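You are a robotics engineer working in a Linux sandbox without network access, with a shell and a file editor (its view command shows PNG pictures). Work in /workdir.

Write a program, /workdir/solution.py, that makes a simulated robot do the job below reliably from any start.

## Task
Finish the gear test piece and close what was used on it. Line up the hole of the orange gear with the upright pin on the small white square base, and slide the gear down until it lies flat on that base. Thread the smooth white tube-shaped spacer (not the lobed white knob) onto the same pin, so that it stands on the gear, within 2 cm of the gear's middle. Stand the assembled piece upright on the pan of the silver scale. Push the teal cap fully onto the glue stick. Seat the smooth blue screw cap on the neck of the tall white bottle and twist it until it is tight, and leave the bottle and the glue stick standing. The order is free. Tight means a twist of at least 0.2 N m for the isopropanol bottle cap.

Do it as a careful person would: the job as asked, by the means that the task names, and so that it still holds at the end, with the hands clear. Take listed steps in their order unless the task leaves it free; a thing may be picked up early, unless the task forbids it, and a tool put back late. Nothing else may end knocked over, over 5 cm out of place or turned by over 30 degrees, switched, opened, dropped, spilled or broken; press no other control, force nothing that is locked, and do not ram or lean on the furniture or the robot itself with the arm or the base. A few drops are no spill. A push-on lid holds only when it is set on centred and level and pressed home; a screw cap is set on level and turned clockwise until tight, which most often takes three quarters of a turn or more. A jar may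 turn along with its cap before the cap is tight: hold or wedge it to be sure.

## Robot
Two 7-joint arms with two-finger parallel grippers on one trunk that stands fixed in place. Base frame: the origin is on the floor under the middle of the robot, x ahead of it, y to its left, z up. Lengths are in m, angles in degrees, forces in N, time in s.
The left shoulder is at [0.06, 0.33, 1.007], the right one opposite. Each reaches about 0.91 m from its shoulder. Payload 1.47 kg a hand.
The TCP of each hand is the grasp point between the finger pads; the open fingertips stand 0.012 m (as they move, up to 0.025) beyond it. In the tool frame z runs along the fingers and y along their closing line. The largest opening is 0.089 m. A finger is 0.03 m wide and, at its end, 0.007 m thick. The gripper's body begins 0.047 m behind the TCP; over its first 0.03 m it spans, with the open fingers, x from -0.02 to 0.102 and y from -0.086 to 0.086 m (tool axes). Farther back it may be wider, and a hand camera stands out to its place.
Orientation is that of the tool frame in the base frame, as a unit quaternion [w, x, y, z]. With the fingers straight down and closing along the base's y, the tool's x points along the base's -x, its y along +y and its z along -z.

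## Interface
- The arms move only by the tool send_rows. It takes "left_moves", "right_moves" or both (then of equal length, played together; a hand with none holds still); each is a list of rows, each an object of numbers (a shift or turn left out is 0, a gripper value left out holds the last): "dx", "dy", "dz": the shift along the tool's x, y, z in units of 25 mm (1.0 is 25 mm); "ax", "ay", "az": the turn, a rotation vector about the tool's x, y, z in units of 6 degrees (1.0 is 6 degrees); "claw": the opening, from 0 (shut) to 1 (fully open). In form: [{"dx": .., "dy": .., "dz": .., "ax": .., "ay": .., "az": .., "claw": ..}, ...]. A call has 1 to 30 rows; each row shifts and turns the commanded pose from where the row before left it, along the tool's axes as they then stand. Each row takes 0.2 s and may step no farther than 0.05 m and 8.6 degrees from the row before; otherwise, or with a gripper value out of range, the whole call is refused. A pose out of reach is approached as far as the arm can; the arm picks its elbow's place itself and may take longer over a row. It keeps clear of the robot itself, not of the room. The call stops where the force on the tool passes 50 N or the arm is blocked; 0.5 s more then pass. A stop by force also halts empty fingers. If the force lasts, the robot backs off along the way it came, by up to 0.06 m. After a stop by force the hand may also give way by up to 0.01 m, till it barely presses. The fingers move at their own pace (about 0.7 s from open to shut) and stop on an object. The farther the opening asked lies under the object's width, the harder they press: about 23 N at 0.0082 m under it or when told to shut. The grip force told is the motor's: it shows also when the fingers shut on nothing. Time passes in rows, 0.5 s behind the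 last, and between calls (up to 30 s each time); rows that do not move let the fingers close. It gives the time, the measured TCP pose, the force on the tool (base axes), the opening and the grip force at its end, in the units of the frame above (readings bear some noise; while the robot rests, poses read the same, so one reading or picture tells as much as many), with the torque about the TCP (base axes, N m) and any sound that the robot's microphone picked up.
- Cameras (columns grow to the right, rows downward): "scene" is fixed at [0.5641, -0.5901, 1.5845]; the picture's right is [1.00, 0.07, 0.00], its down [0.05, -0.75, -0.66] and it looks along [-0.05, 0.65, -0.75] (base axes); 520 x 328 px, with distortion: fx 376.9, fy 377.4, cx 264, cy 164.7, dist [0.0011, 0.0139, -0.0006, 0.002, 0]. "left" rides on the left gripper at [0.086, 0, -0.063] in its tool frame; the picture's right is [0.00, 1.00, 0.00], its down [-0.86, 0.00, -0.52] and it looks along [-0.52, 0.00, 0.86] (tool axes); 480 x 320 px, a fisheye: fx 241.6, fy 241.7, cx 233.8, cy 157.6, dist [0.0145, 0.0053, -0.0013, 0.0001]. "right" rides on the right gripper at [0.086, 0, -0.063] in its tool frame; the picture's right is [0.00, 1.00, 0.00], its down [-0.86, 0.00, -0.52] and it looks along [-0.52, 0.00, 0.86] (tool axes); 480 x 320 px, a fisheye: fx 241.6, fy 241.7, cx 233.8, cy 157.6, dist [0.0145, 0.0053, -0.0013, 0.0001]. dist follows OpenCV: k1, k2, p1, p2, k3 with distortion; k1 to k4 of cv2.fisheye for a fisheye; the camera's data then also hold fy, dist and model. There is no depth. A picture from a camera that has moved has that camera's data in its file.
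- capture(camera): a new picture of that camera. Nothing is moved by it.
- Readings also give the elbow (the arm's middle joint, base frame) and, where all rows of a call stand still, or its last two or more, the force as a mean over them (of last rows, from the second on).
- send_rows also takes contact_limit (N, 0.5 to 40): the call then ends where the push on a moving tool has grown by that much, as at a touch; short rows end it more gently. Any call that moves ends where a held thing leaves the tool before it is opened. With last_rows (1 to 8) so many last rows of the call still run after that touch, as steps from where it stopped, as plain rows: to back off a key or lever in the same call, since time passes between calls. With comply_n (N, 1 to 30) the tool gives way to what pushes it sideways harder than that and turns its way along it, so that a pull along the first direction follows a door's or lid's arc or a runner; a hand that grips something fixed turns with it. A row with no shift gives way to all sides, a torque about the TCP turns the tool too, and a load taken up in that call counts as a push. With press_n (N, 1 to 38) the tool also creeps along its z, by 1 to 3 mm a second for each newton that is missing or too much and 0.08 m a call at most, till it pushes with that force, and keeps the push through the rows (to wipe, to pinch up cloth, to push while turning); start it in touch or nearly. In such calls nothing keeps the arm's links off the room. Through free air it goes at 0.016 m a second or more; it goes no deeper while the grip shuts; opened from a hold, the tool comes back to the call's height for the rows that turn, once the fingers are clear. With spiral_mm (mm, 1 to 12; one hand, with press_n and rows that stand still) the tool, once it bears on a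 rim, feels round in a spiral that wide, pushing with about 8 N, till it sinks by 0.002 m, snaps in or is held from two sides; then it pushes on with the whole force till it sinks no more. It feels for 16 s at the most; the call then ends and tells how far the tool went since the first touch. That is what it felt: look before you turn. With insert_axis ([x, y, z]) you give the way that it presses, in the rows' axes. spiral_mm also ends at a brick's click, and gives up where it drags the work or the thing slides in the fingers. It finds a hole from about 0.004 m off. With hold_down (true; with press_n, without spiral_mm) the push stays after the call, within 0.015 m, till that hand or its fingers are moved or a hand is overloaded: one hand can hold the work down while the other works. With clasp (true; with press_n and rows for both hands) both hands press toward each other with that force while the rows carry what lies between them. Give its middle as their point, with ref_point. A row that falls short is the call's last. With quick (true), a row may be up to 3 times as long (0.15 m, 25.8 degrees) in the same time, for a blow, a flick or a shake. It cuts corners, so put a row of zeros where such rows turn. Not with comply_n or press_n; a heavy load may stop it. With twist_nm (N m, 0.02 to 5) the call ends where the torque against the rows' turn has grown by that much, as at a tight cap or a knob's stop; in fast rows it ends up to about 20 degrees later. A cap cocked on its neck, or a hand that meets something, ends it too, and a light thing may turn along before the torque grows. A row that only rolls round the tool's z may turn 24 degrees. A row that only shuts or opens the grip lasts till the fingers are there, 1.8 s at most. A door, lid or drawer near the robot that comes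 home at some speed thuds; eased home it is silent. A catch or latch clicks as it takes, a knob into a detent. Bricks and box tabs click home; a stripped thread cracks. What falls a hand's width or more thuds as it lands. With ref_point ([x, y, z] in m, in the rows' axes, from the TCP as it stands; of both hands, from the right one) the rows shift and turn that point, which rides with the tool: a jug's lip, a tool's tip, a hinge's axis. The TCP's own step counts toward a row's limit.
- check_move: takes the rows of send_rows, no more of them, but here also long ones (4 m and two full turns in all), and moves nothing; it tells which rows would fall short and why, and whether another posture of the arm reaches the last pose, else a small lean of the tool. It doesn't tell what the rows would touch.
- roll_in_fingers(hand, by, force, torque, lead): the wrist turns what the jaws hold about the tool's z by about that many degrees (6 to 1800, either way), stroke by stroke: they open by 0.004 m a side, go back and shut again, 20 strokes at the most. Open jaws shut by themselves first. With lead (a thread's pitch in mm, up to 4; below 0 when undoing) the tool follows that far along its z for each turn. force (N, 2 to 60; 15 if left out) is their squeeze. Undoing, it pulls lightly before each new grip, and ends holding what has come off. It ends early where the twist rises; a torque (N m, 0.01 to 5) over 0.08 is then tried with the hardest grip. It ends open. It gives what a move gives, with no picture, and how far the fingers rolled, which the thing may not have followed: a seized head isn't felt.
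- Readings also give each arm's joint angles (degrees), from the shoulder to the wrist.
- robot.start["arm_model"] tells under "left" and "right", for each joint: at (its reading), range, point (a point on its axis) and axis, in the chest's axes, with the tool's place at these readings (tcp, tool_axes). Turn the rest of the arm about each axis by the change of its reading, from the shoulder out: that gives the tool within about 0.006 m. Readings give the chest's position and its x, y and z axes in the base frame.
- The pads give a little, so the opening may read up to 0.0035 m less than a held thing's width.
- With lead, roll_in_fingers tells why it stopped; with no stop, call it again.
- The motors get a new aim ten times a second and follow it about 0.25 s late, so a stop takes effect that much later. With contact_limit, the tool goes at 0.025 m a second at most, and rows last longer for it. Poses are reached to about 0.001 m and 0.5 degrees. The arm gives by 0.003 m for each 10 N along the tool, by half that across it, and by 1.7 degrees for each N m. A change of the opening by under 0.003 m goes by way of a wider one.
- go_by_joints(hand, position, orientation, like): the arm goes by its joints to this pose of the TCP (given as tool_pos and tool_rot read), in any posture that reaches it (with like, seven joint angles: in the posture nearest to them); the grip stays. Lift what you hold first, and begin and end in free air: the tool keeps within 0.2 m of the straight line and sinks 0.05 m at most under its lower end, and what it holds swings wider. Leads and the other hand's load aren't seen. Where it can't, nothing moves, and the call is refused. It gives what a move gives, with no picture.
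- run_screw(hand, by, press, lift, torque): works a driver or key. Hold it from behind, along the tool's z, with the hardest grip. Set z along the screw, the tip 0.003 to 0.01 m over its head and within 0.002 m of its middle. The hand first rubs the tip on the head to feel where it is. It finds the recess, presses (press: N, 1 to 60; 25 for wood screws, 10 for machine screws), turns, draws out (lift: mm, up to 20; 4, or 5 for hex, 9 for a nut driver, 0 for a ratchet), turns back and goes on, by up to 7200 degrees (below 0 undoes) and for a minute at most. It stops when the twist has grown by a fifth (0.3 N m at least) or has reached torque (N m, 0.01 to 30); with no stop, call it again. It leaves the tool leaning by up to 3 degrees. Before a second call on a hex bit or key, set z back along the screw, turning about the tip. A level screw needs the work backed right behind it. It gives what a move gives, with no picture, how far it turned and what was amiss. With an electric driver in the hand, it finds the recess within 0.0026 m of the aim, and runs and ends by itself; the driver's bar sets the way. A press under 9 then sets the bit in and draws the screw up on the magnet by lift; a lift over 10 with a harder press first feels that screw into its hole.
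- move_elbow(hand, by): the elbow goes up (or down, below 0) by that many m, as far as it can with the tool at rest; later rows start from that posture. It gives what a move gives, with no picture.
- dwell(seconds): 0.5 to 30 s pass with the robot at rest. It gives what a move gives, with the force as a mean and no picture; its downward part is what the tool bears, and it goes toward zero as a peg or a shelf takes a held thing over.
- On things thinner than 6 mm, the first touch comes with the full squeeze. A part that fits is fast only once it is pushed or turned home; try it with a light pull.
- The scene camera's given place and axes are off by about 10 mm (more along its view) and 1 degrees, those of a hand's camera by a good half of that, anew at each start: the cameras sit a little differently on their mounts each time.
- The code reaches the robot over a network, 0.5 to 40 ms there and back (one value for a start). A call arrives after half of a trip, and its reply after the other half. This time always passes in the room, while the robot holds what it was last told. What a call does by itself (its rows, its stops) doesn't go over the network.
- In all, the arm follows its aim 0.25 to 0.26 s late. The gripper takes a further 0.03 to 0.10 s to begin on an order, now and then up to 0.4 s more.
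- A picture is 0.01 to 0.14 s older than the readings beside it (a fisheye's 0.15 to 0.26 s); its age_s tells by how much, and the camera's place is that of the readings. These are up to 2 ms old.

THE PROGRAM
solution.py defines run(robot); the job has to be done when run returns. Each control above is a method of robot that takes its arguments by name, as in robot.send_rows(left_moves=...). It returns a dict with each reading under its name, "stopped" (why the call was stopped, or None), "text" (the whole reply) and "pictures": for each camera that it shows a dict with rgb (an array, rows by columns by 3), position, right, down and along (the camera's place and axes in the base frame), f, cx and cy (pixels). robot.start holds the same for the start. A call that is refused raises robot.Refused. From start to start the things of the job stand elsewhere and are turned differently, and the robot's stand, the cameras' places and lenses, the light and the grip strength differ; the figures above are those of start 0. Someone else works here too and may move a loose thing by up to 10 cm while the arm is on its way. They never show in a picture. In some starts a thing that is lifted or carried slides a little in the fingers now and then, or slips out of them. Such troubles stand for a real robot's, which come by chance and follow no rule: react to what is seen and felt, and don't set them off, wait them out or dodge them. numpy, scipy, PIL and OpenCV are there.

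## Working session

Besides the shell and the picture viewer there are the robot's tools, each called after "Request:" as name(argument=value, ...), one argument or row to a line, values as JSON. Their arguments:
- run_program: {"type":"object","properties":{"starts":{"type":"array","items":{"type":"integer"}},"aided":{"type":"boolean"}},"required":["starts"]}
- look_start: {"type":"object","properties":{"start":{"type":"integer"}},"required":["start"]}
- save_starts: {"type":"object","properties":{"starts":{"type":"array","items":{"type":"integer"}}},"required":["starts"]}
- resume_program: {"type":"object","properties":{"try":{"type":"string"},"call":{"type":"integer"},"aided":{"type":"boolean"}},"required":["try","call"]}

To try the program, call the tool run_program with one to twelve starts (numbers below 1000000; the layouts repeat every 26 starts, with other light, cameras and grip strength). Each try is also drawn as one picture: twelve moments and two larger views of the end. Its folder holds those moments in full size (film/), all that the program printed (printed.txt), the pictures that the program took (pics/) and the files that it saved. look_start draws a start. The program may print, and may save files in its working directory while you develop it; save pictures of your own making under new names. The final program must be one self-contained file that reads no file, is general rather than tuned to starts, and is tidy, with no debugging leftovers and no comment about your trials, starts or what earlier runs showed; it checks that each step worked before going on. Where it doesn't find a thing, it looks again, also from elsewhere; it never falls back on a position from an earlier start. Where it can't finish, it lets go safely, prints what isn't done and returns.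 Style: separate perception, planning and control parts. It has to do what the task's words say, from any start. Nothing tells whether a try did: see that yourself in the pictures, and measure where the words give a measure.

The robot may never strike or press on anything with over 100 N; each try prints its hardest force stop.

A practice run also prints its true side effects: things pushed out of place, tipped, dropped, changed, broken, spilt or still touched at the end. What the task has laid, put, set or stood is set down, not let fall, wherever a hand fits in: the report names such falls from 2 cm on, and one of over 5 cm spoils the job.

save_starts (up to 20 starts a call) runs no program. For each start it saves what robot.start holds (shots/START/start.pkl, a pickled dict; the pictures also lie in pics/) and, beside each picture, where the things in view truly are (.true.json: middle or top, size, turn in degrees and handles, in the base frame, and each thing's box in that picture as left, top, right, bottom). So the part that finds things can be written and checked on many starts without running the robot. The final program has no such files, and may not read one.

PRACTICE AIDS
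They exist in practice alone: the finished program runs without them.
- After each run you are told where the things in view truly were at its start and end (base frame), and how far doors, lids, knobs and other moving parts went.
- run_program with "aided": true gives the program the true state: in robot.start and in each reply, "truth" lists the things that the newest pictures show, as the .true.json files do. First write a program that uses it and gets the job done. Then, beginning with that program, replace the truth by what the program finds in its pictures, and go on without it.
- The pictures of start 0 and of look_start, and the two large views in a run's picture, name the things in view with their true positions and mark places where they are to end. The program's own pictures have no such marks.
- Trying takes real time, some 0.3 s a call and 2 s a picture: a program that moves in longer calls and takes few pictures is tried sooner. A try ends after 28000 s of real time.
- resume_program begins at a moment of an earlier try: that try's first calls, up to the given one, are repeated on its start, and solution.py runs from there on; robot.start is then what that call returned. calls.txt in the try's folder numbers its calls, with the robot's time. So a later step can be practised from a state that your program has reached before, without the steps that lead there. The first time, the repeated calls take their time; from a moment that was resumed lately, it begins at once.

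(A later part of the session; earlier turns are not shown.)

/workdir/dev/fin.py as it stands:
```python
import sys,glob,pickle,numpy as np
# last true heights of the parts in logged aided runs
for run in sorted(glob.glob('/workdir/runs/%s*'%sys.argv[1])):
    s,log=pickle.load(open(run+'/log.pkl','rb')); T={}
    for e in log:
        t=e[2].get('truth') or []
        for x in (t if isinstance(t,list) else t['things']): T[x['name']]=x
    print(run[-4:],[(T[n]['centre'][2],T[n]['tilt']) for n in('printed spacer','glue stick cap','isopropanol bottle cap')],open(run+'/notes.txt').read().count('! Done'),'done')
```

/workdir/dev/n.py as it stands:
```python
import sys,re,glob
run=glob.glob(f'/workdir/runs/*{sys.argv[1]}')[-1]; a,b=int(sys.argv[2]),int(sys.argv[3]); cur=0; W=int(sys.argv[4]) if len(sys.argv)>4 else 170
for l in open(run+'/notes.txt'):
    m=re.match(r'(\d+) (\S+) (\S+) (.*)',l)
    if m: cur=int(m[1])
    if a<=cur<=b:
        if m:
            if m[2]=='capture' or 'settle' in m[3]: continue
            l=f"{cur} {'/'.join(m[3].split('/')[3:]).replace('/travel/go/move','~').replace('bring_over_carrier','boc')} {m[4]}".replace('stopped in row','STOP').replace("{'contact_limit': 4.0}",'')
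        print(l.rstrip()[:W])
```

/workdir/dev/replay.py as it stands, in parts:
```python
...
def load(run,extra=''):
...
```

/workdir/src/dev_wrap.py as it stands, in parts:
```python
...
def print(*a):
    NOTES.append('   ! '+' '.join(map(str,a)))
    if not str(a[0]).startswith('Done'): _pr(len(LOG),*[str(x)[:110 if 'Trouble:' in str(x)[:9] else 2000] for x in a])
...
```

Request:
run_program(
  starts=[1124,1125,1126,1127,1128,1129,1130,1131],
  aided=true,
)

```text
start 1124: the program ran to its end; ended at 687 s after 428 calls; force stops 0; side effects: none; picture: runs/040_start1124/film.png
truly, at the start (base frame, m): printed gear middle [0.314, 0.218, 0.768], turned 77.0 degrees; test axle foot top [0.369, -0.002, 0.767], turned 164.0 degrees; printed spacer middle [0.375, -0.147, 0.772], turned -66.0 degrees; printed test axle middle [0.369, -0.002, 0.782], turned 164.0 degrees; kitchen scale pan top [0.708, -0.1, 0.778], turned -90.0 degrees; glue stick middle [0.465, 0.281, 0.803], turned 130.0 degrees; isopropanol bottle middle [0.505, 0.074, 0.851], turned 135.0 degrees; isopropanol bottle cap middle [0.45, -0.2, 0.768], turned -90.0 degrees; glue stick cap middle [0.4, 0.28, 0.774], turned -90.0 degrees; kitchen scale tare button middle [0.604, -0.155, 0.779], slid to -0.0 (shut 0.0, open 0.002); printed knob middle [0.61, -0.23, 0.772], turned 12.0 degrees; usb stick middle [0.575, 0.34, 0.764], turned -70.0 degrees; sponge middle [0.6, 0.19, 0.776]; kitchen scale middle [0.69, -0.1, 0.769], turned -90.0 degrees
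truly, at the end (base frame, m): printed gear middle [0.691, -0.1, 0.794], turned -6.0 degrees; test axle foot top [0.691, -0.1, 0.785], turned 110.0 degrees; printed spacer middle [0.691, -0.1, 0.814], turned 1.0 degrees; printed test axle middle [0.691, -0.1, 0.8], turned 110.0 degrees; kitchen scale pan top [0.708, -0.1, 0.778], turned -90.0 degrees; glue stick middle [0.409, 0.2, 0.803], turned 121.0 degrees; isopropanol bottle middle [0.507, 0.075, 0.851], turned 115.0 degrees; sanding block middle [0.585, 0.52, 0.775], turned -95.0 degrees; glue stick cap middle [0.409, 0.2, 0.842], turned 68.0 degrees
truly, parts that move: kitchen scale tare button slides from 0 (shut) to 2 (open) mm: -0 at the start, -0 to -0 on the way, -0 at the end
73 DROP spacer [5. 1.] 90
73 Trouble: -
82 askew spacer (array([ 367., -109.,  775.]), 107, 90.0) ([0.367, -0.109, 0.774], 90, -160.0)
97 Trouble: the spacer had to be stood up
171 DROP glue cap [-10.  -7.] 90
171 Trouble: -
180 askew glue cap (array([436., 298., 772.]), 90, 90.0) ([0.435, 0.299, 0.772], 90, 1.0)
199 Trouble: room had to be made at the glue cap
208 askew glue cap (array([436., 298., 772.]), 91, 90.0) ([0.435, 0.299, 0.772], 90, 1.0)
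223 Trouble: the glue cap is not where it should be
281 DROP bottle cap [  8. -23.] 180
281 Trouble: -
306 measure bottle cap 1 q 0.35 [499.4 -83.6 760.6] [ 0.03 -3.06]
306 Trouble: the bottle cap had to be stood up
315 askew bottle cap (array([497., -83., 777.]), 339, 90.0) ([0.497, -0.083, 0.777], 90, 70.0)
333 Trouble: the bottle cap had to be stood up

start 1125: the program ran to its end; ended at 663 s after 429 calls; force stops 0; side effects: none; picture: runs/040_start1125/film.png
truly, at the start (base frame, m): printed gear middle [0.497, 0.416, 0.768], turned 60.0 degrees; test axle foot top [0.503, 0.179, 0.767], turned 169.0 degrees; printed spacer middle [0.601, 0.244, 0.772], turned -96.0 degrees; printed test axle middle [0.503, 0.179, 0.782], turned 169.0 degrees; kitchen scale pan top [0.808, -0.05, 0.778], turned -90.0 degrees; glue stick middle [0.416, 0.241, 0.803], turned 43.0 degrees; isopropanol bottle middle [0.519, -0.059, 0.851], turned 49.0 degrees; isopropanol bottle cap middle [0.55, -0.15, 0.768], turned -90.0 degrees; glue stick cap middle [0.5, 0.33, 0.774], turned -90.0 degrees
truly, at the end (base frame, m): printed gear middle [0.79, -0.051, 0.794], turned 30.0 degrees; test axle foot top [0.791, -0.05, 0.785], turned 110.0 degrees; printed spacer middle [0.792, -0.049, 0.814], turned -7.0 degrees; printed test axle middle [0.791, -0.05, 0.8], turned 110.0 degrees; kitchen scale pan top [0.808, -0.05, 0.778], turned -90.0 degrees; glue stick middle [0.417, 0.241, 0.803], turned 43.0 degrees; isopropanol bottle middle [0.522, -0.059, 0.851], turned 32.0 degrees; glue stick cap middle [0.417, 0.241, 0.842], turned -165.0 degrees
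truly, parts that move: kitchen scale tare button slides from 0 (shut) to 2 (open) mm: -0 at the start, -0 to -0 on the way, -0 at the end
81 measure spacer 1 q 0.28 [594.6 259.8 760.6] [ 3.65 -0.83]
81 Trouble: the spacer is not where it should be
90 askew spacer (array([596., 260., 774.]), 119, 90.0) ([0.596, 0.261, 0.774], 90, -150.0)
97 Trouble: the move was stopped: stopped in row 23 (left hand): the held thing left the tool; the commanded pose
107 askew spacer (array([643., 250., 774.]), 18, 90.0) ([0.643, 0.25, 0.774], 90, 109.0)
124 Trouble: the spacer had to be stood up
214 DROP glue cap [  3. -32.] 0
214 Trouble: -
242 in hand glue cap later [ 0.25 -0.1  -2.67] true [-1.03 -2.37 -1.13]
273 DROP bottle cap [  7. -31.] 180
273 Trouble: -
295 measure bottle cap 1 q 0.29 [ 480.1 -208.2  760.6] [0.8  0.64]
295 Trouble: the bottle cap is not where it should be
304 askew bottle cap (array([ 478., -207.,  778.]), 321, 90.0) ([0.478, -0.207, 0.777], 90, 50.0)
321 Trouble: the bottle cap had to be stood up

start 1126: the program ran to its end; ended at 1614 s after 1224 calls; force stops 0; side effects: bin spacer white tipped; picture: runs/040_start1126/film.png
truly, at the start (base frame, m): printed gear middle [0.368, 0.149, 0.768], turned -73.0 degrees; test axle foot top [0.491, 0.086, 0.767], turned -77.0 degrees; printed spacer middle [0.594, -0.053, 0.772], turned 18.0 degrees; printed test axle middle [0.491, 0.086, 0.782], turned -77.0 degrees; kitchen scale pan top [0.758, -0.1, 0.778], turned -90.0 degrees; glue stick middle [0.516, 0.366, 0.803], turned 64.0 degrees; isopropanol bottle middle [0.397, -0.188, 0.851], turned -21.0 degrees; glue stick cap middle [0.45, 0.28, 0.774], turned -90.0 degrees; isopropanol bottle cap middle [0.5, -0.2, 0.768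], turned -90.0 degrees; usb stick middle [0.625, 0.34, 0.764], turned -70.0 degrees; sponge middle [0.65, 0.19, 0.776]
truly, at the end (base frame, m): printed gear middle [0.49, 0.081, 0.776], turned 175.0 degrees; test axle foot top [0.489, 0.081, 0.767], turned -120.0 degrees; printed spacer middle [0.489, 0.08, 0.796], turned -97.0 degrees; printed test axle middle [0.489, 0.081, 0.782], turned -120.0 degrees; kitchen scale pan top [0.758, -0.1, 0.778], turned -90.0 degrees; glue stick middle [0.517, 0.366, 0.803], turned 64.0 degrees; isopropanol bottle middle [0.399, -0.188, 0.851], turned -20.0 degrees; glue stick cap middle [0.517, 0.366, 0.842], turned -123.0 degrees
truly, parts that move: kitchen scale tare button slides from 0 (shut) to 2 (open) mm: -0 at the start, -0 to -0 on the way, -0 at the end
40 measure gear 1 q 0.05 [361.8 142.  760. ] [-7.08 -6.31]
88 DROP spacer [-4.  6.] 90
88 Trouble: -
99 askew spacer (array([560.,   1., 775.]), 32, 90.0) ([0.56, 0.002, 0.774], 90, -57.0)
113 Trouble: the spacer had to be stood up
216 Trouble: no hand can deliver the axle
294 Trouble: no hand can deliver the axle
361 Trouble: no hand can deliver the axle
423 Trouble: no hand can deliver the axle
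506 Trouble: no hand can deliver the axle
572 Trouble: no hand can deliver the axle
639 Trouble: no hand can deliver the axle
719 Trouble: no hand can deliver the axle
719 Not done: the test piece, assembled and on the scale
736 DROP glue cap [-5. -1.] 90
736 Trouble: -
745 askew glue cap (array([426., 297., 772.]), 305, 90.0) ([0.426, 0.298, 0.773], 90, 35.0)
760 Trouble: the glue cap is not where it should be
809 DROP bottle cap [1. 5.] 75
809 Trouble: -
818 askew bottle cap None ([0.649, -0.142, 0.796], 75, -31.0)
854 askew bottle cap None ([0.649, -0.142, 0.796], 75, -31.0)
854 Trouble: the bottle cap is nowhere to be seen
864 askew bottle cap None ([0.649, -0.142, 0.796], 75, -31.0)
900 askew bottle cap None ([0.649, -0.142, 0.796], 75, -31.0)
900 Trouble: the bottle cap is nowhere to be seen
910 askew bottle cap None ([0.649, -0.142, 0.796], 75, -31.0)
946 askew bottle cap None ([0.649, -0.142, 0.796], 75, -31.0)
946 Trouble: the bottle cap is nowhere to be seen
956 askew bottle cap None ([0.649, -0.142, 0.796], 75, -31.0)
992 askew bottle cap None ([0.649, -0.142, 0.796], 75, -31.0)
992 Trouble: the bottle cap is nowhere to be seen
1002 askew bottle cap None ([0.649, -0.142, 0.796], 75, -31.0)
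1038 askew bottle cap None ([0.649, -0.142, 0.796], 75, -31.0)
1038 Trouble: the bottle cap is nowhere to be seen
1048 askew bottle cap None ([0.649, -0.142, 0.796], 75, -31.0)
1084 askew bottle cap None ([0.649, -0.142, 0.796], 75, -31.0)
1084 Trouble: the bottle cap is nowhere to be seen
1094 askew bottle cap None ([0.649, -0.142, 0.796], 75, -31.0)
1130 askew bottle cap None ([0.649, -0.142, 0.796], 75, -31.0)
1130 Trouble: the bottle cap is nowhere to be seen
1140 askew bottle cap None ([0.649, -0.142, 0.796], 75, -31.0)
1176 askew bottle cap None ([0.649, -0.142, 0.796], 75, -31.0)
1176 Trouble: the bottle cap is nowhere to be seen
1186 askew bottle cap None ([0.649, -0.142, 0.796], 75, -31.0)
1222 askew bottle cap None ([0.649, -0.142, 0.796], 75, -31.0)
1222 Trouble: the bottle cap is nowhere to be seen
1222 Not done: the cap tight on the bottle

start 1127: the program ran to its end; ended at 641 s after 411 calls; force stops 0; side effects: none; picture: runs/040_start1127/film.png
truly, at the start (base frame, m): printed gear middle [0.476, 0.055, 0.768], turned 52.0 degrees; test axle foot top [0.577, -0.087, 0.767], turned -180.0 degrees; printed spacer middle [0.444, -0.098, 0.772], turned 84.0 degrees; printed test axle middle [0.577, -0.087, 0.782], turned -180.0 degrees; kitchen scale pan top [0.758, -0.1, 0.778], turned -90.0 degrees; glue stick middle [0.356, 0.316, 0.803], turned 117.0 degrees; isopropanol bottle middle [0.421, -0.222, 0.851], turned 130.0 degrees; isopropanol bottle cap middle [0.5, -0.2, 0.768], turned -90.0 degrees; glue stick cap middle [0.45, 0.28, 0.774], turned -90.0 degrees
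truly, at the end (base frame, m): printed gear middle [0.739, -0.099, 0.794], turned 107.0 degrees; test axle foot top [0.739, -0.1, 0.785], turned -160.0 degrees; printed spacer middle [0.739, -0.099, 0.814], turned -114.0 degrees; printed test axle middle [0.739, -0.1, 0.8], turned -160.0 degrees; kitchen scale pan top [0.758, -0.1, 0.778], turned -90.0 degrees; glue stick middle [0.357, 0.316, 0.803], turned 117.0 degrees; isopropanol bottle middle [0.422, -0.22, 0.851], turned 107.0 degrees; glue stick cap middle [0.357, 0.316, 0.842], turned -144.0 degrees; isopropanol bottle cap middle [0.422, -0.22, 0.939], turned -43.0 degrees
truly, parts that move: kitchen scale tare button slides from 0 (shut) to 2 (open) mm: -0 at the start, -0 to -0 on the way, -0 at the end
77 DROP spacer [12. -5.] 90
77 Trouble: -
86 askew spacer (array([ 463., -101.,  774.]), 127, 90.0) ([0.464, -0.101, 0.774], 90, 37.0)
103 Trouble: the spacer had to be stood up
172 DROP glue cap [ 1. -7.] 90
172 Trouble: -
183 askew glue cap (array([425., 275., 771.]), 39, 90.0) ([0.426, 0.275, 0.773], 90, 129.0)
198 Trouble: the glue cap had to be stood up
242 Trouble: the move was stopped: stopped in row 3 (right hand): the arm was blocked (forearm on something outsid
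247 measure bottle 1 q 0.00 [ 420.4 -221.4  759.6] [0. 1.]
256 askew bottle None ([0.421, -0.221, 0.851], 0, 130.0)
264 measure bottle cap 1 q 0.02 [413.1 -71.3 759.6] [-7.11 -1.4 ]
264 Trouble: the bottle cap is not where it should be
292 measure bottle cap 1 q 0.29 [385.9 -75.6 759.6] [-3.97 -5.95]
292 Trouble: the bottle cap is not where it should be
301 askew bottle cap (array([383., -74., 776.]), 329, 90.0) ([0.384, -0.073, 0.777], 90, -121.0)
315 Trouble: the bottle cap had to be stood up

start 1128: the program ran to its end; ended at 639 s after 411 calls; force stops 0; side effects: none; picture: runs/040_start1128/film.png
truly, at the start (base frame, m): printed gear middle [0.466, -0.018, 0.768], turned -25.0 degrees; test axle foot top [0.572, 0.039, 0.767], turned 95.0 degrees; printed spacer middle [0.403, 0.17, 0.772], turned -49.0 degrees; printed test axle middle [0.572, 0.039, 0.782], turned 95.0 degrees; kitchen scale pan top [0.758, -0.1, 0.778], turned -90.0 degrees; glue stick middle [0.528, 0.274, 0.803], turned 171.0 degrees; isopropanol bottle middle [0.495, -0.309, 0.851], turned 74.0 degrees; glue stick cap middle [0.45, 0.28, 0.774], turned -90.0 degrees; isopropanol bottle cap middle [0.5, -0.2, 0.768], turned -90.0 degrees
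truly, at the end (base frame, m): printed gear middle [0.738, -0.1, 0.794], turned -39.0 degrees; test axle foot top [0.739, -0.1, 0.785], turned 110.0 degrees; printed spacer middle [0.738, -0.101, 0.814], turned 167.0 degrees; printed test axle middle [0.739, -0.1, 0.8], turned 110.0 degrees; kitchen scale pan top [0.758, -0.1, 0.778], turned -90.0 degrees; glue stick middle [0.52, 0.162, 0.803], turned 161.0 degrees; isopropanol bottle middle [0.496, -0.309, 0.851], turned 41.0 degrees; isopropanol bottle cap middle [0.496, -0.309, 0.939], turned 63.0 degrees
truly, parts that move: kitchen scale tare button slides from 0 (shut) to 2 (open) mm: -0 at the start, -0 to -0 on the way, -0 at the end
80 DROP spacer [1. 4.] 90
80 Trouble: -
89 askew spacer (array([437., 154., 773.]), 107, 90.0) ([0.436, 0.155, 0.774], 90, 18.0)
106 Trouble: the spacer had to be stood up
186 DROP glue cap [-6. 20.] 90
186 Trouble: -
195 askew glue cap (array([495., 269., 771.]), 226, 90.0) ([0.494, 0.27, 0.773], 90, 136.0)
215 Trouble: room had to be made at the glue cap
224 askew glue cap (array([495., 269., 771.]), 225, 90.0) ([0.494, 0.27, 0.773], 90, 136.0)
240 Trouble: the glue cap had to be stood up
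300 DROP bottle cap [1. 3.] 90
300 Trouble: -
309 askew bottle cap (array([ 519., -225.,  776.]), 128, 90.0) ([0.518, -0.225, 0.777], 90, -142.0)
323 Trouble: the bottle cap had to be stood up

start 1129: the program ran to its end; ended at 648 s after 414 calls; force stops 0; side effects: none; picture: runs/040_start1129/film.png
truly, at the start (base frame, m): printed gear middle [0.525, 0.127, 0.768], turned 131.0 degrees; test axle foot top [0.394, 0.179, 0.767], turned -61.0 degrees; printed spacer middle [0.376, -0.154, 0.772], turned 92.0 degrees; printed test axle middle [0.394, 0.179, 0.782], turned -61.0 degrees; kitchen scale pan top [0.758, -0.05, 0.778], turned -90.0 degrees; glue stick middle [0.575, 0.388, 0.803], turned 87.0 degrees; isopropanol bottle middle [0.561, -0.014, 0.851], turned -143.0 degrees; isopropanol bottle cap middle [0.5, -0.15, 0.768], turned -90.0 degrees
truly, at the end (base frame, m): printed gear middle [0.74, -0.05, 0.794], turned 139.0 degrees; test axle foot top [0.741, -0.05, 0.785], turned -70.0 degrees; printed spacer middle [0.741, -0.05, 0.814], turned -96.0 degrees; printed test axle middle [0.741, -0.05, 0.8], turned -70.0 degrees; kitchen scale pan top [0.758, -0.05, 0.778], turned -90.0 degrees; glue stick middle [0.576, 0.389, 0.803], turned 87.0 degrees; isopropanol bottle middle [0.563, -0.29, 0.851], turned 156.0 degrees; isopropanol bottle cap middle [0.563, -0.29, 0.939], turned 58.0 degrees; glue stick cap middle [0.576, 0.389, 0.842], turned -115.0 degrees
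truly, parts that move: kitchen scale tare button slides from 0 (shut) to 2 (open) mm: -0 at the start, -0 to -0 on the way, -0 at the end; filament dryer key slides from 0 (shut) to 3 (open) mm: -0 at the start, -0 to -0 on the way, -0 at the end
41 measure gear 1 q 0.00 [532.  120.6 759.9] [ 8. -6.]
47 Trouble: the left hand cannot get at the gear
60 Trouble: there is no room to put the bottle down
109 DROP spacer [-0. -2.] 90
109 Trouble: -
131 askew spacer (array([396.,  30., 775.]), 137, 90.0) ([0.397, 0.031, 0.774], 90, -133.0)
148 Trouble: the spacer had to be stood up
225 DROP glue cap [ 7. -6.] 90
225 Trouble: -
234 askew glue cap (array([461., 338., 772.]), 73, 90.0) ([0.462, 0.339, 0.773], 90, 163.0)
247 Trouble: the glue cap had to be stood up
305 DROP bottle cap [ 7. -4.] 90
305 Trouble: -
314 askew bottle cap (array([ 478., -193.,  776.]), 74, 90.0) ([0.478, -0.192, 0.777], 90, 164.0)
328 Trouble: the bottle cap had to be stood up

start 1130: the program ran to its end; ended at 653 s after 449 calls; force stops 0; side effects: bin spacer white tipped; picture: runs/040_start1130/film.png
truly, at the start (base frame, m): printed gear middle [0.409, 0.099, 0.768], turned -30.0 degrees; test axle foot top [0.537, 0.051, 0.767], turned 148.0 degrees; printed spacer middle [0.43, -0.047, 0.772], turned -50.0 degrees; printed test axle middle [0.537, 0.051, 0.782], turned 148.0 degrees; kitchen scale pan top [0.758, -0.05, 0.778], turned -90.0 degrees; glue stick middle [0.49, 0.249, 0.803], turned 175.0 degrees; isopropanol bottle middle [0.468, -0.273, 0.851], turned -134.0 degrees; isopropanol bottle cap middle [0.5, -0.15, 0.768], turned -90.0 degrees; glue stick cap middle [0.45, 0.33, 0.774], turned -90.0 degrees
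truly, at the end (base frame, m): printed gear middle [0.739, -0.049, 0.794], turned -62.0 degrees; test axle foot top [0.739, -0.049, 0.785], turned 110.0 degrees; printed spacer middle [0.739, -0.05, 0.814], turned -176.0 degrees; printed test axle middle [0.739, -0.049, 0.8], turned 110.0 degrees; kitchen scale pan top [0.758, -0.05, 0.778], turned -90.0 degrees; glue stick middle [0.491, 0.249, 0.803], turned 175.0 degrees; isopropanol bottle middle [0.471, -0.275, 0.851], turned -151.0 degrees; isopropanol bottle cap middle [0.471, -0.275, 0.939], turned 57.0 degrees; glue stick cap middle [0.491, 0.249, 0.842], turned -105.0 degrees
truly, parts that move: kitchen scale tare button slides from 0 (shut) to 2 (open) mm: -0 at the start, -0 to -0 on the way, -0 at the end
79 DROP spacer [ 1. -7.] 90
79 Trouble: -
88 askew spacer (array([415., -25., 775.]), 153, 90.0) ([0.414, -0.025, 0.774], 90, -116.0)
100 Trouble: the spacer had to be stood up
171 DROP glue cap [-2. -2.] 90
171 Trouble: -
180 askew glue cap (array([470., 312., 772.]), 91, 90.0) ([0.47, 0.313, 0.773], 90, -178.0)
198 Trouble: the glue cap had to be stood up
240 Trouble: the move was stopped: stopped in row 30 (right hand): the arm was blocked (forearm on something outsi
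245 in hand bottle cap first None true [-5.57 -0.58  2.41]
324 measure bottle cap 1 q 0.29 [ 422.9 -129.3  760. ] [3.55 0.65]
324 Trouble: the bottle cap is not where it should be
333 askew bottle cap (array([ 420., -127.,  777.]), 140, 90.0) ([0.419, -0.127, 0.777], 90, -130.0)
351 Trouble: the bottle cap had to be stood up

start 1131: the program ran to its end; ended at 628 s after 409 calls; force stops 0; side effects: none; picture: runs/040_start1131/film.png
truly, at the start (base frame, m): printed gear middle [0.361, 0.372, 0.768], turned -99.0 degrees; test axle foot top [0.412, 0.011, 0.767], turned -147.0 degrees; printed spacer middle [0.504, 0.091, 0.772], turned -138.0 degrees; printed test axle middle [0.412, 0.011, 0.782], turned -147.0 degrees; kitchen scale pan top [0.758, -0.1, 0.778], turned -90.0 degrees; glue stick middle [0.434, 0.465, 0.803], turned -13.0 degrees; isopropanol bottle middle [0.582, -0.308, 0.851], turned 96.0 degrees; glue stick cap middle [0.45, 0.28, 0.774], turned -90.0 degrees; isopropanol bottle cap middle [0.5, -0.2, 0.768], turned -90.0 degrees
truly, at the end (base frame, m): printed gear middle [0.741, -0.102, 0.794], turned -156.0 degrees; test axle foot top [0.74, -0.101, 0.785], turned -160.0 degrees; printed spacer middle [0.741, -0.101, 0.814], turned 37.0 degrees; printed test axle middle [0.74, -0.101, 0.8], turned -160.0 degrees; kitchen scale pan top [0.758, -0.1, 0.778], turned -90.0 degrees; glue stick middle [0.435, 0.466, 0.803], turned -13.0 degrees; isopropanol bottle middle [0.581, -0.307, 0.851], turned 78.0 degrees; glue stick cap middle [0.435, 0.466, 0.842], turned -109.0 degrees; isopropanol bottle cap middle [0.581, -0.307, 0.939], turned -29.0 degrees
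truly, parts that move: kitchen scale tare button slides from 0 (shut) to 2 (open) mm: -0 at the start, -0 to -0 on the way, -0 at the end; filament dryer key slides from 0 (shut) to 3 (open) mm: -0 at the start, -0 to -0 on the way, -0 at the end
75 DROP spacer [ 2. -1.] 90
75 Trouble: -
84 askew spacer (array([434.,  77., 774.]), 82, 90.0) ([0.433, 0.078, 0.774], 90, 173.0)
102 Trouble: the spacer had to be stood up
183 DROP glue cap [-7.  3.] 90
183 Trouble: -
192 askew glue cap (array([475., 379., 772.]), 314, 90.0) ([0.474, 0.38, 0.773], 90, 44.0)
209 Trouble: the glue cap had to be stood up
264 DROP bottle cap [-10.  23.] 180
264 Trouble: -
288 measure bottle cap 1 q 0.26 [ 491.4 -187.6  760. ] [1.32 2.73]
288 Trouble: the bottle cap is not where it should be
297 askew bottle cap (array([ 489., -185.,  777.]), 320, 90.0) ([0.489, -0.185, 0.777], 90, -130.0)
311 Trouble: the bottle cap had to be stood up
```

```bash
cd /workdir; python dev/fin.py 040; python dev/n.py 040_start1126 0 38 130 | grep "measure" | awk '$6>0.45 || $7>0.45' | head -20; python dev/n.py 040_start1127 236 243 330 | cut -c1-330;  python dev/n.py 040_start1130 234 241 330; python - <<'E'
import pickle
for run,cs in(('1127',(241,242)),('1130',(239,240))):
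    s,log=pickle.load(open(f'/workdir/runs/040_start{run}/log.pkl','rb'))
    for c in cs: r=log[c-1][2]; print(run,c,[r.get('right_'+k) for k in('tool_pos','tool_rot','joint angles','elbow')])
s,log=pickle.load(open(f'/workdir/runs/040_start1126/log.pkl','rb')); last=None
for i,e in enumerate(log):
    t=e[2].get('truth') or []
    for x in (t if isinstance(t,list) else t['things']):
        if x['name']=='isopropanol bottle cap' and x['centre']!=last: last=x['centre']; print(i+1,last,x['tilt'])
E
```

```text
1124 [(0.814, 0), (0.842, 0), (0.939, 0)] 3 done
1125 [(0.814, 0), (0.842, 0), (0.939, 0)] 3 done
1126 [(0.796, 180), (0.842, 0), (0.796, 75)] 1 done
1127 [(0.814, 0), (0.842, 0), (0.939, 0)] 3 done
1128 [(0.814, 0), (0.842, 0), (0.939, 0)] 3 done
1129 [(0.814, 0), (0.842, 0), (0.939, 0)] 3 done
1130 [(0.814, 180), (0.842, 0), (0.939, 0)] 3 done
1131 [(0.814, 0), (0.842, 0), (0.939, 0)] 3 done
   # measure scale 16 q 0.97 [ 739.2 -101.   760. ] [ 6.72 -0.97]
   # measure gear 16 q 0.90 [368.8 148.3 760. ] [-0.65 -1.24]
   # measure spacer 16 q 1.00 [594.4 -53.8 760. ] [-0.63  1.17]
   # measure axle 16 q 0.99 [491.6  85.1 760. ] [ 1.11 -0.37]
   # measure glue cap 16 q 0.91 [450.9 278.8 760. ] [-0.14  0.29]
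   # measure glue stick 16 q 0.84 [516.7 364.7 760. ] [0.19 0.71]
   # measure bottle cap 16 q 0.87 [ 500.1 -200.2  760. ] [0.58 0.28]
   # measure bottle 16 q 0.89 [ 397.1 -187.8  760. ] [-0.39  2.2 ]
   # measure bottle 16 q 0.00 [ 671.  -447.5  760. ] [-4. -5.]
   # measure bottle 16 q 0.00 [ 403.5 -531.5  760. ] [ 1. -4.]
   # measure bottle 16 q 0.62 [808.3 -77.9 778. ] [-8.45 -6.89]
   # measure bottle 16 q 0.69 [809.1 -89.9 778. ] [-7.6   8.62]
   # measure bottle 16 q 0.08 [ 661.8 -114.2  778. ] [5.05 6.76]
240 _boc2/pinch/set_opening  | r t370.7 [0.5042, -0.1954, 0.79] F[0.4, -0.7, 0.5] Tz0.05 w0.033 j7 12.8
241 _boc2~  | r t377.1 [0.4984, -0.1596, 0.8319] F[-0.5, 0.1, 0.3] Tz-0.01 w0.033 j7 173.0
242 _boc2/go/move  | r t378.1 [0.5021, -0.158, 0.8283] F[-0.7, 0.2, -1.0] Tz-0.02 w0.033 j7 174.0  STOP 3 (right hand): the arm was blocked (forearm on something outside); the commanded pose is now the measured one
   ! Trouble: the move was stopped: stopped in row 3 (right hand): the arm was blocked (forearm on something outside); the commanded pose is now the measured one
243 untangle/rise  | r t379.2 [0.5012, -0.1615, 0.87] F[-0.2, 0.8, 0.3] Tz-0.01 w0.033 j7 172.3
239 _boc2/pinch/set_opening  | r t365.4 [0.5028, -0.1448, 0.7899] F[0.5, 0.5, 0.4] Tz-0.01 w0.033 j7 0.9
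240 _boc2~  | r t371.9 [0.5106, -0.1368, 0.8297] F[0.4, -1.0, -0.5] Tz0.0 w0.033 j7 172.5  STOP 30 (right hand): the arm was blocked (forearm on something outside); the commanded pose is now the measured one
   ! Trouble: the move was stopped: stopped in row 30 (right hand): the arm was blocked (forearm on something outside); the commanded pose is now the measured one
241 untangle/rise  | r t373.5 [0.5112, -0.1385, 0.8983] F[0.0, 0.4, -0.9] Tz-0.01 w0.033 j7 170.6
1127 241 [[0.4984, -0.1596, 0.8319], [-0.377, -0.55, 0.684, -0.297], [175.3, -85.6, -91.9, 78.2, -90.7, 146.2, 173.0], [0.3571, -0.3017, 1.0272]]
1127 242 [[0.5021, -0.158, 0.8283], [-0.366, -0.543, 0.695, -0.299], [175.2, -86.8, -90.6, 78.1, -92.7, 146.2, 174.0], [0.3573, -0.3013, 1.0214]]
1130 239 [[0.5028, -0.1448, 0.7899], [0.139, 0.833, 0.48, -0.236], [166.9, -56.1, -120.3, 92.2, -52.7, 95.7, 0.9], [0.3207, -0.3431, 1.15]]
1130 240 [[0.5106, -0.1368, 0.8297], [-0.328, -0.566, 0.712, -0.256], [175.1, -81.5, -93.9, 77.0, -86.1, 137.0, 172.5], [0.3517, -0.3054, 1.0456]]
1 [0.5, -0.2, 0.768] 0
803 [0.648, -0.147, 0.849] 90
804 [0.647, -0.147, 0.809] 90
805 [0.649, -0.142, 0.796] 75
```

```bash
cd /workdir; ls; ls src dev; wc -l src/*.py; cat dev/build.sh; ls runs | tail -20
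```

```text
__pycache__
dev
pics
runs
shots
solution.py
src
start0
view
dev:
base.py
build.sh
cal.py
cal2.py
cams.py
col.py
crops.py
e1.py
e2.py
e3.py
e4.py
e5.py
e6.py
e7.py
ends.py
fault.sh
fin.py
mont.py
mount.py
mp.py
n.py
off.py
ov.py
ovl.py
pics.py
pk.py
pk2.py
pk3.py
pk4.py
replay.py
sel.py
sv.py
t1.py
t10.py
t11.py
t12.py
t13.py
t14.py
t15.py
t2.py
t20.py
t21.py
t22.py
t23.py
t3.py
t4.py
t5.py
t6.py
t7.py
t8.py
t9.py
tab.py
tumble.sh
tw.py

src:
dev_fault.py
dev_wrap.py
p0_head.py
p1_see.py
p1_stub.py
p2_plan.py
p3_ctrl.py
p4_job.py
   20 src/dev_fault.py
   61 src/dev_wrap.py
  181 src/p0_head.py
  705 src/p1_see.py
   29 src/p1_stub.py
  344 src/p2_plan.py
  146 src/p3_ctrl.py
  569 src/p4_job.py
 2055 total
#!/bin/sh
cd /workdir/src
if [ "$1" = final ]; then cat p0_head.py p1_see.py p2_plan.py p3_ctrl.py p4_job.py > ../solution.py
else cat p0_head.py p1_see.py p2_plan.py p3_ctrl.py p4_job.py dev_wrap.py > ../solution.py; fi
python -c "import ast;ast.parse(open('/workdir/solution.py').read())"; python -m pyflakes ../solution.py 2>/dev/null; wc -l ../solution.py
036_start1115
036_start1116
037_start1117
038_start1116
038_start1118
038_start1119
038_start1120
038_start1121
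038_start1122
039_start1112
039_start1116
039_start1123
040_start1124
040_start1125
040_start1126
040_start1127
040_start1128
040_start1129
040_start1130
040_start1131
```

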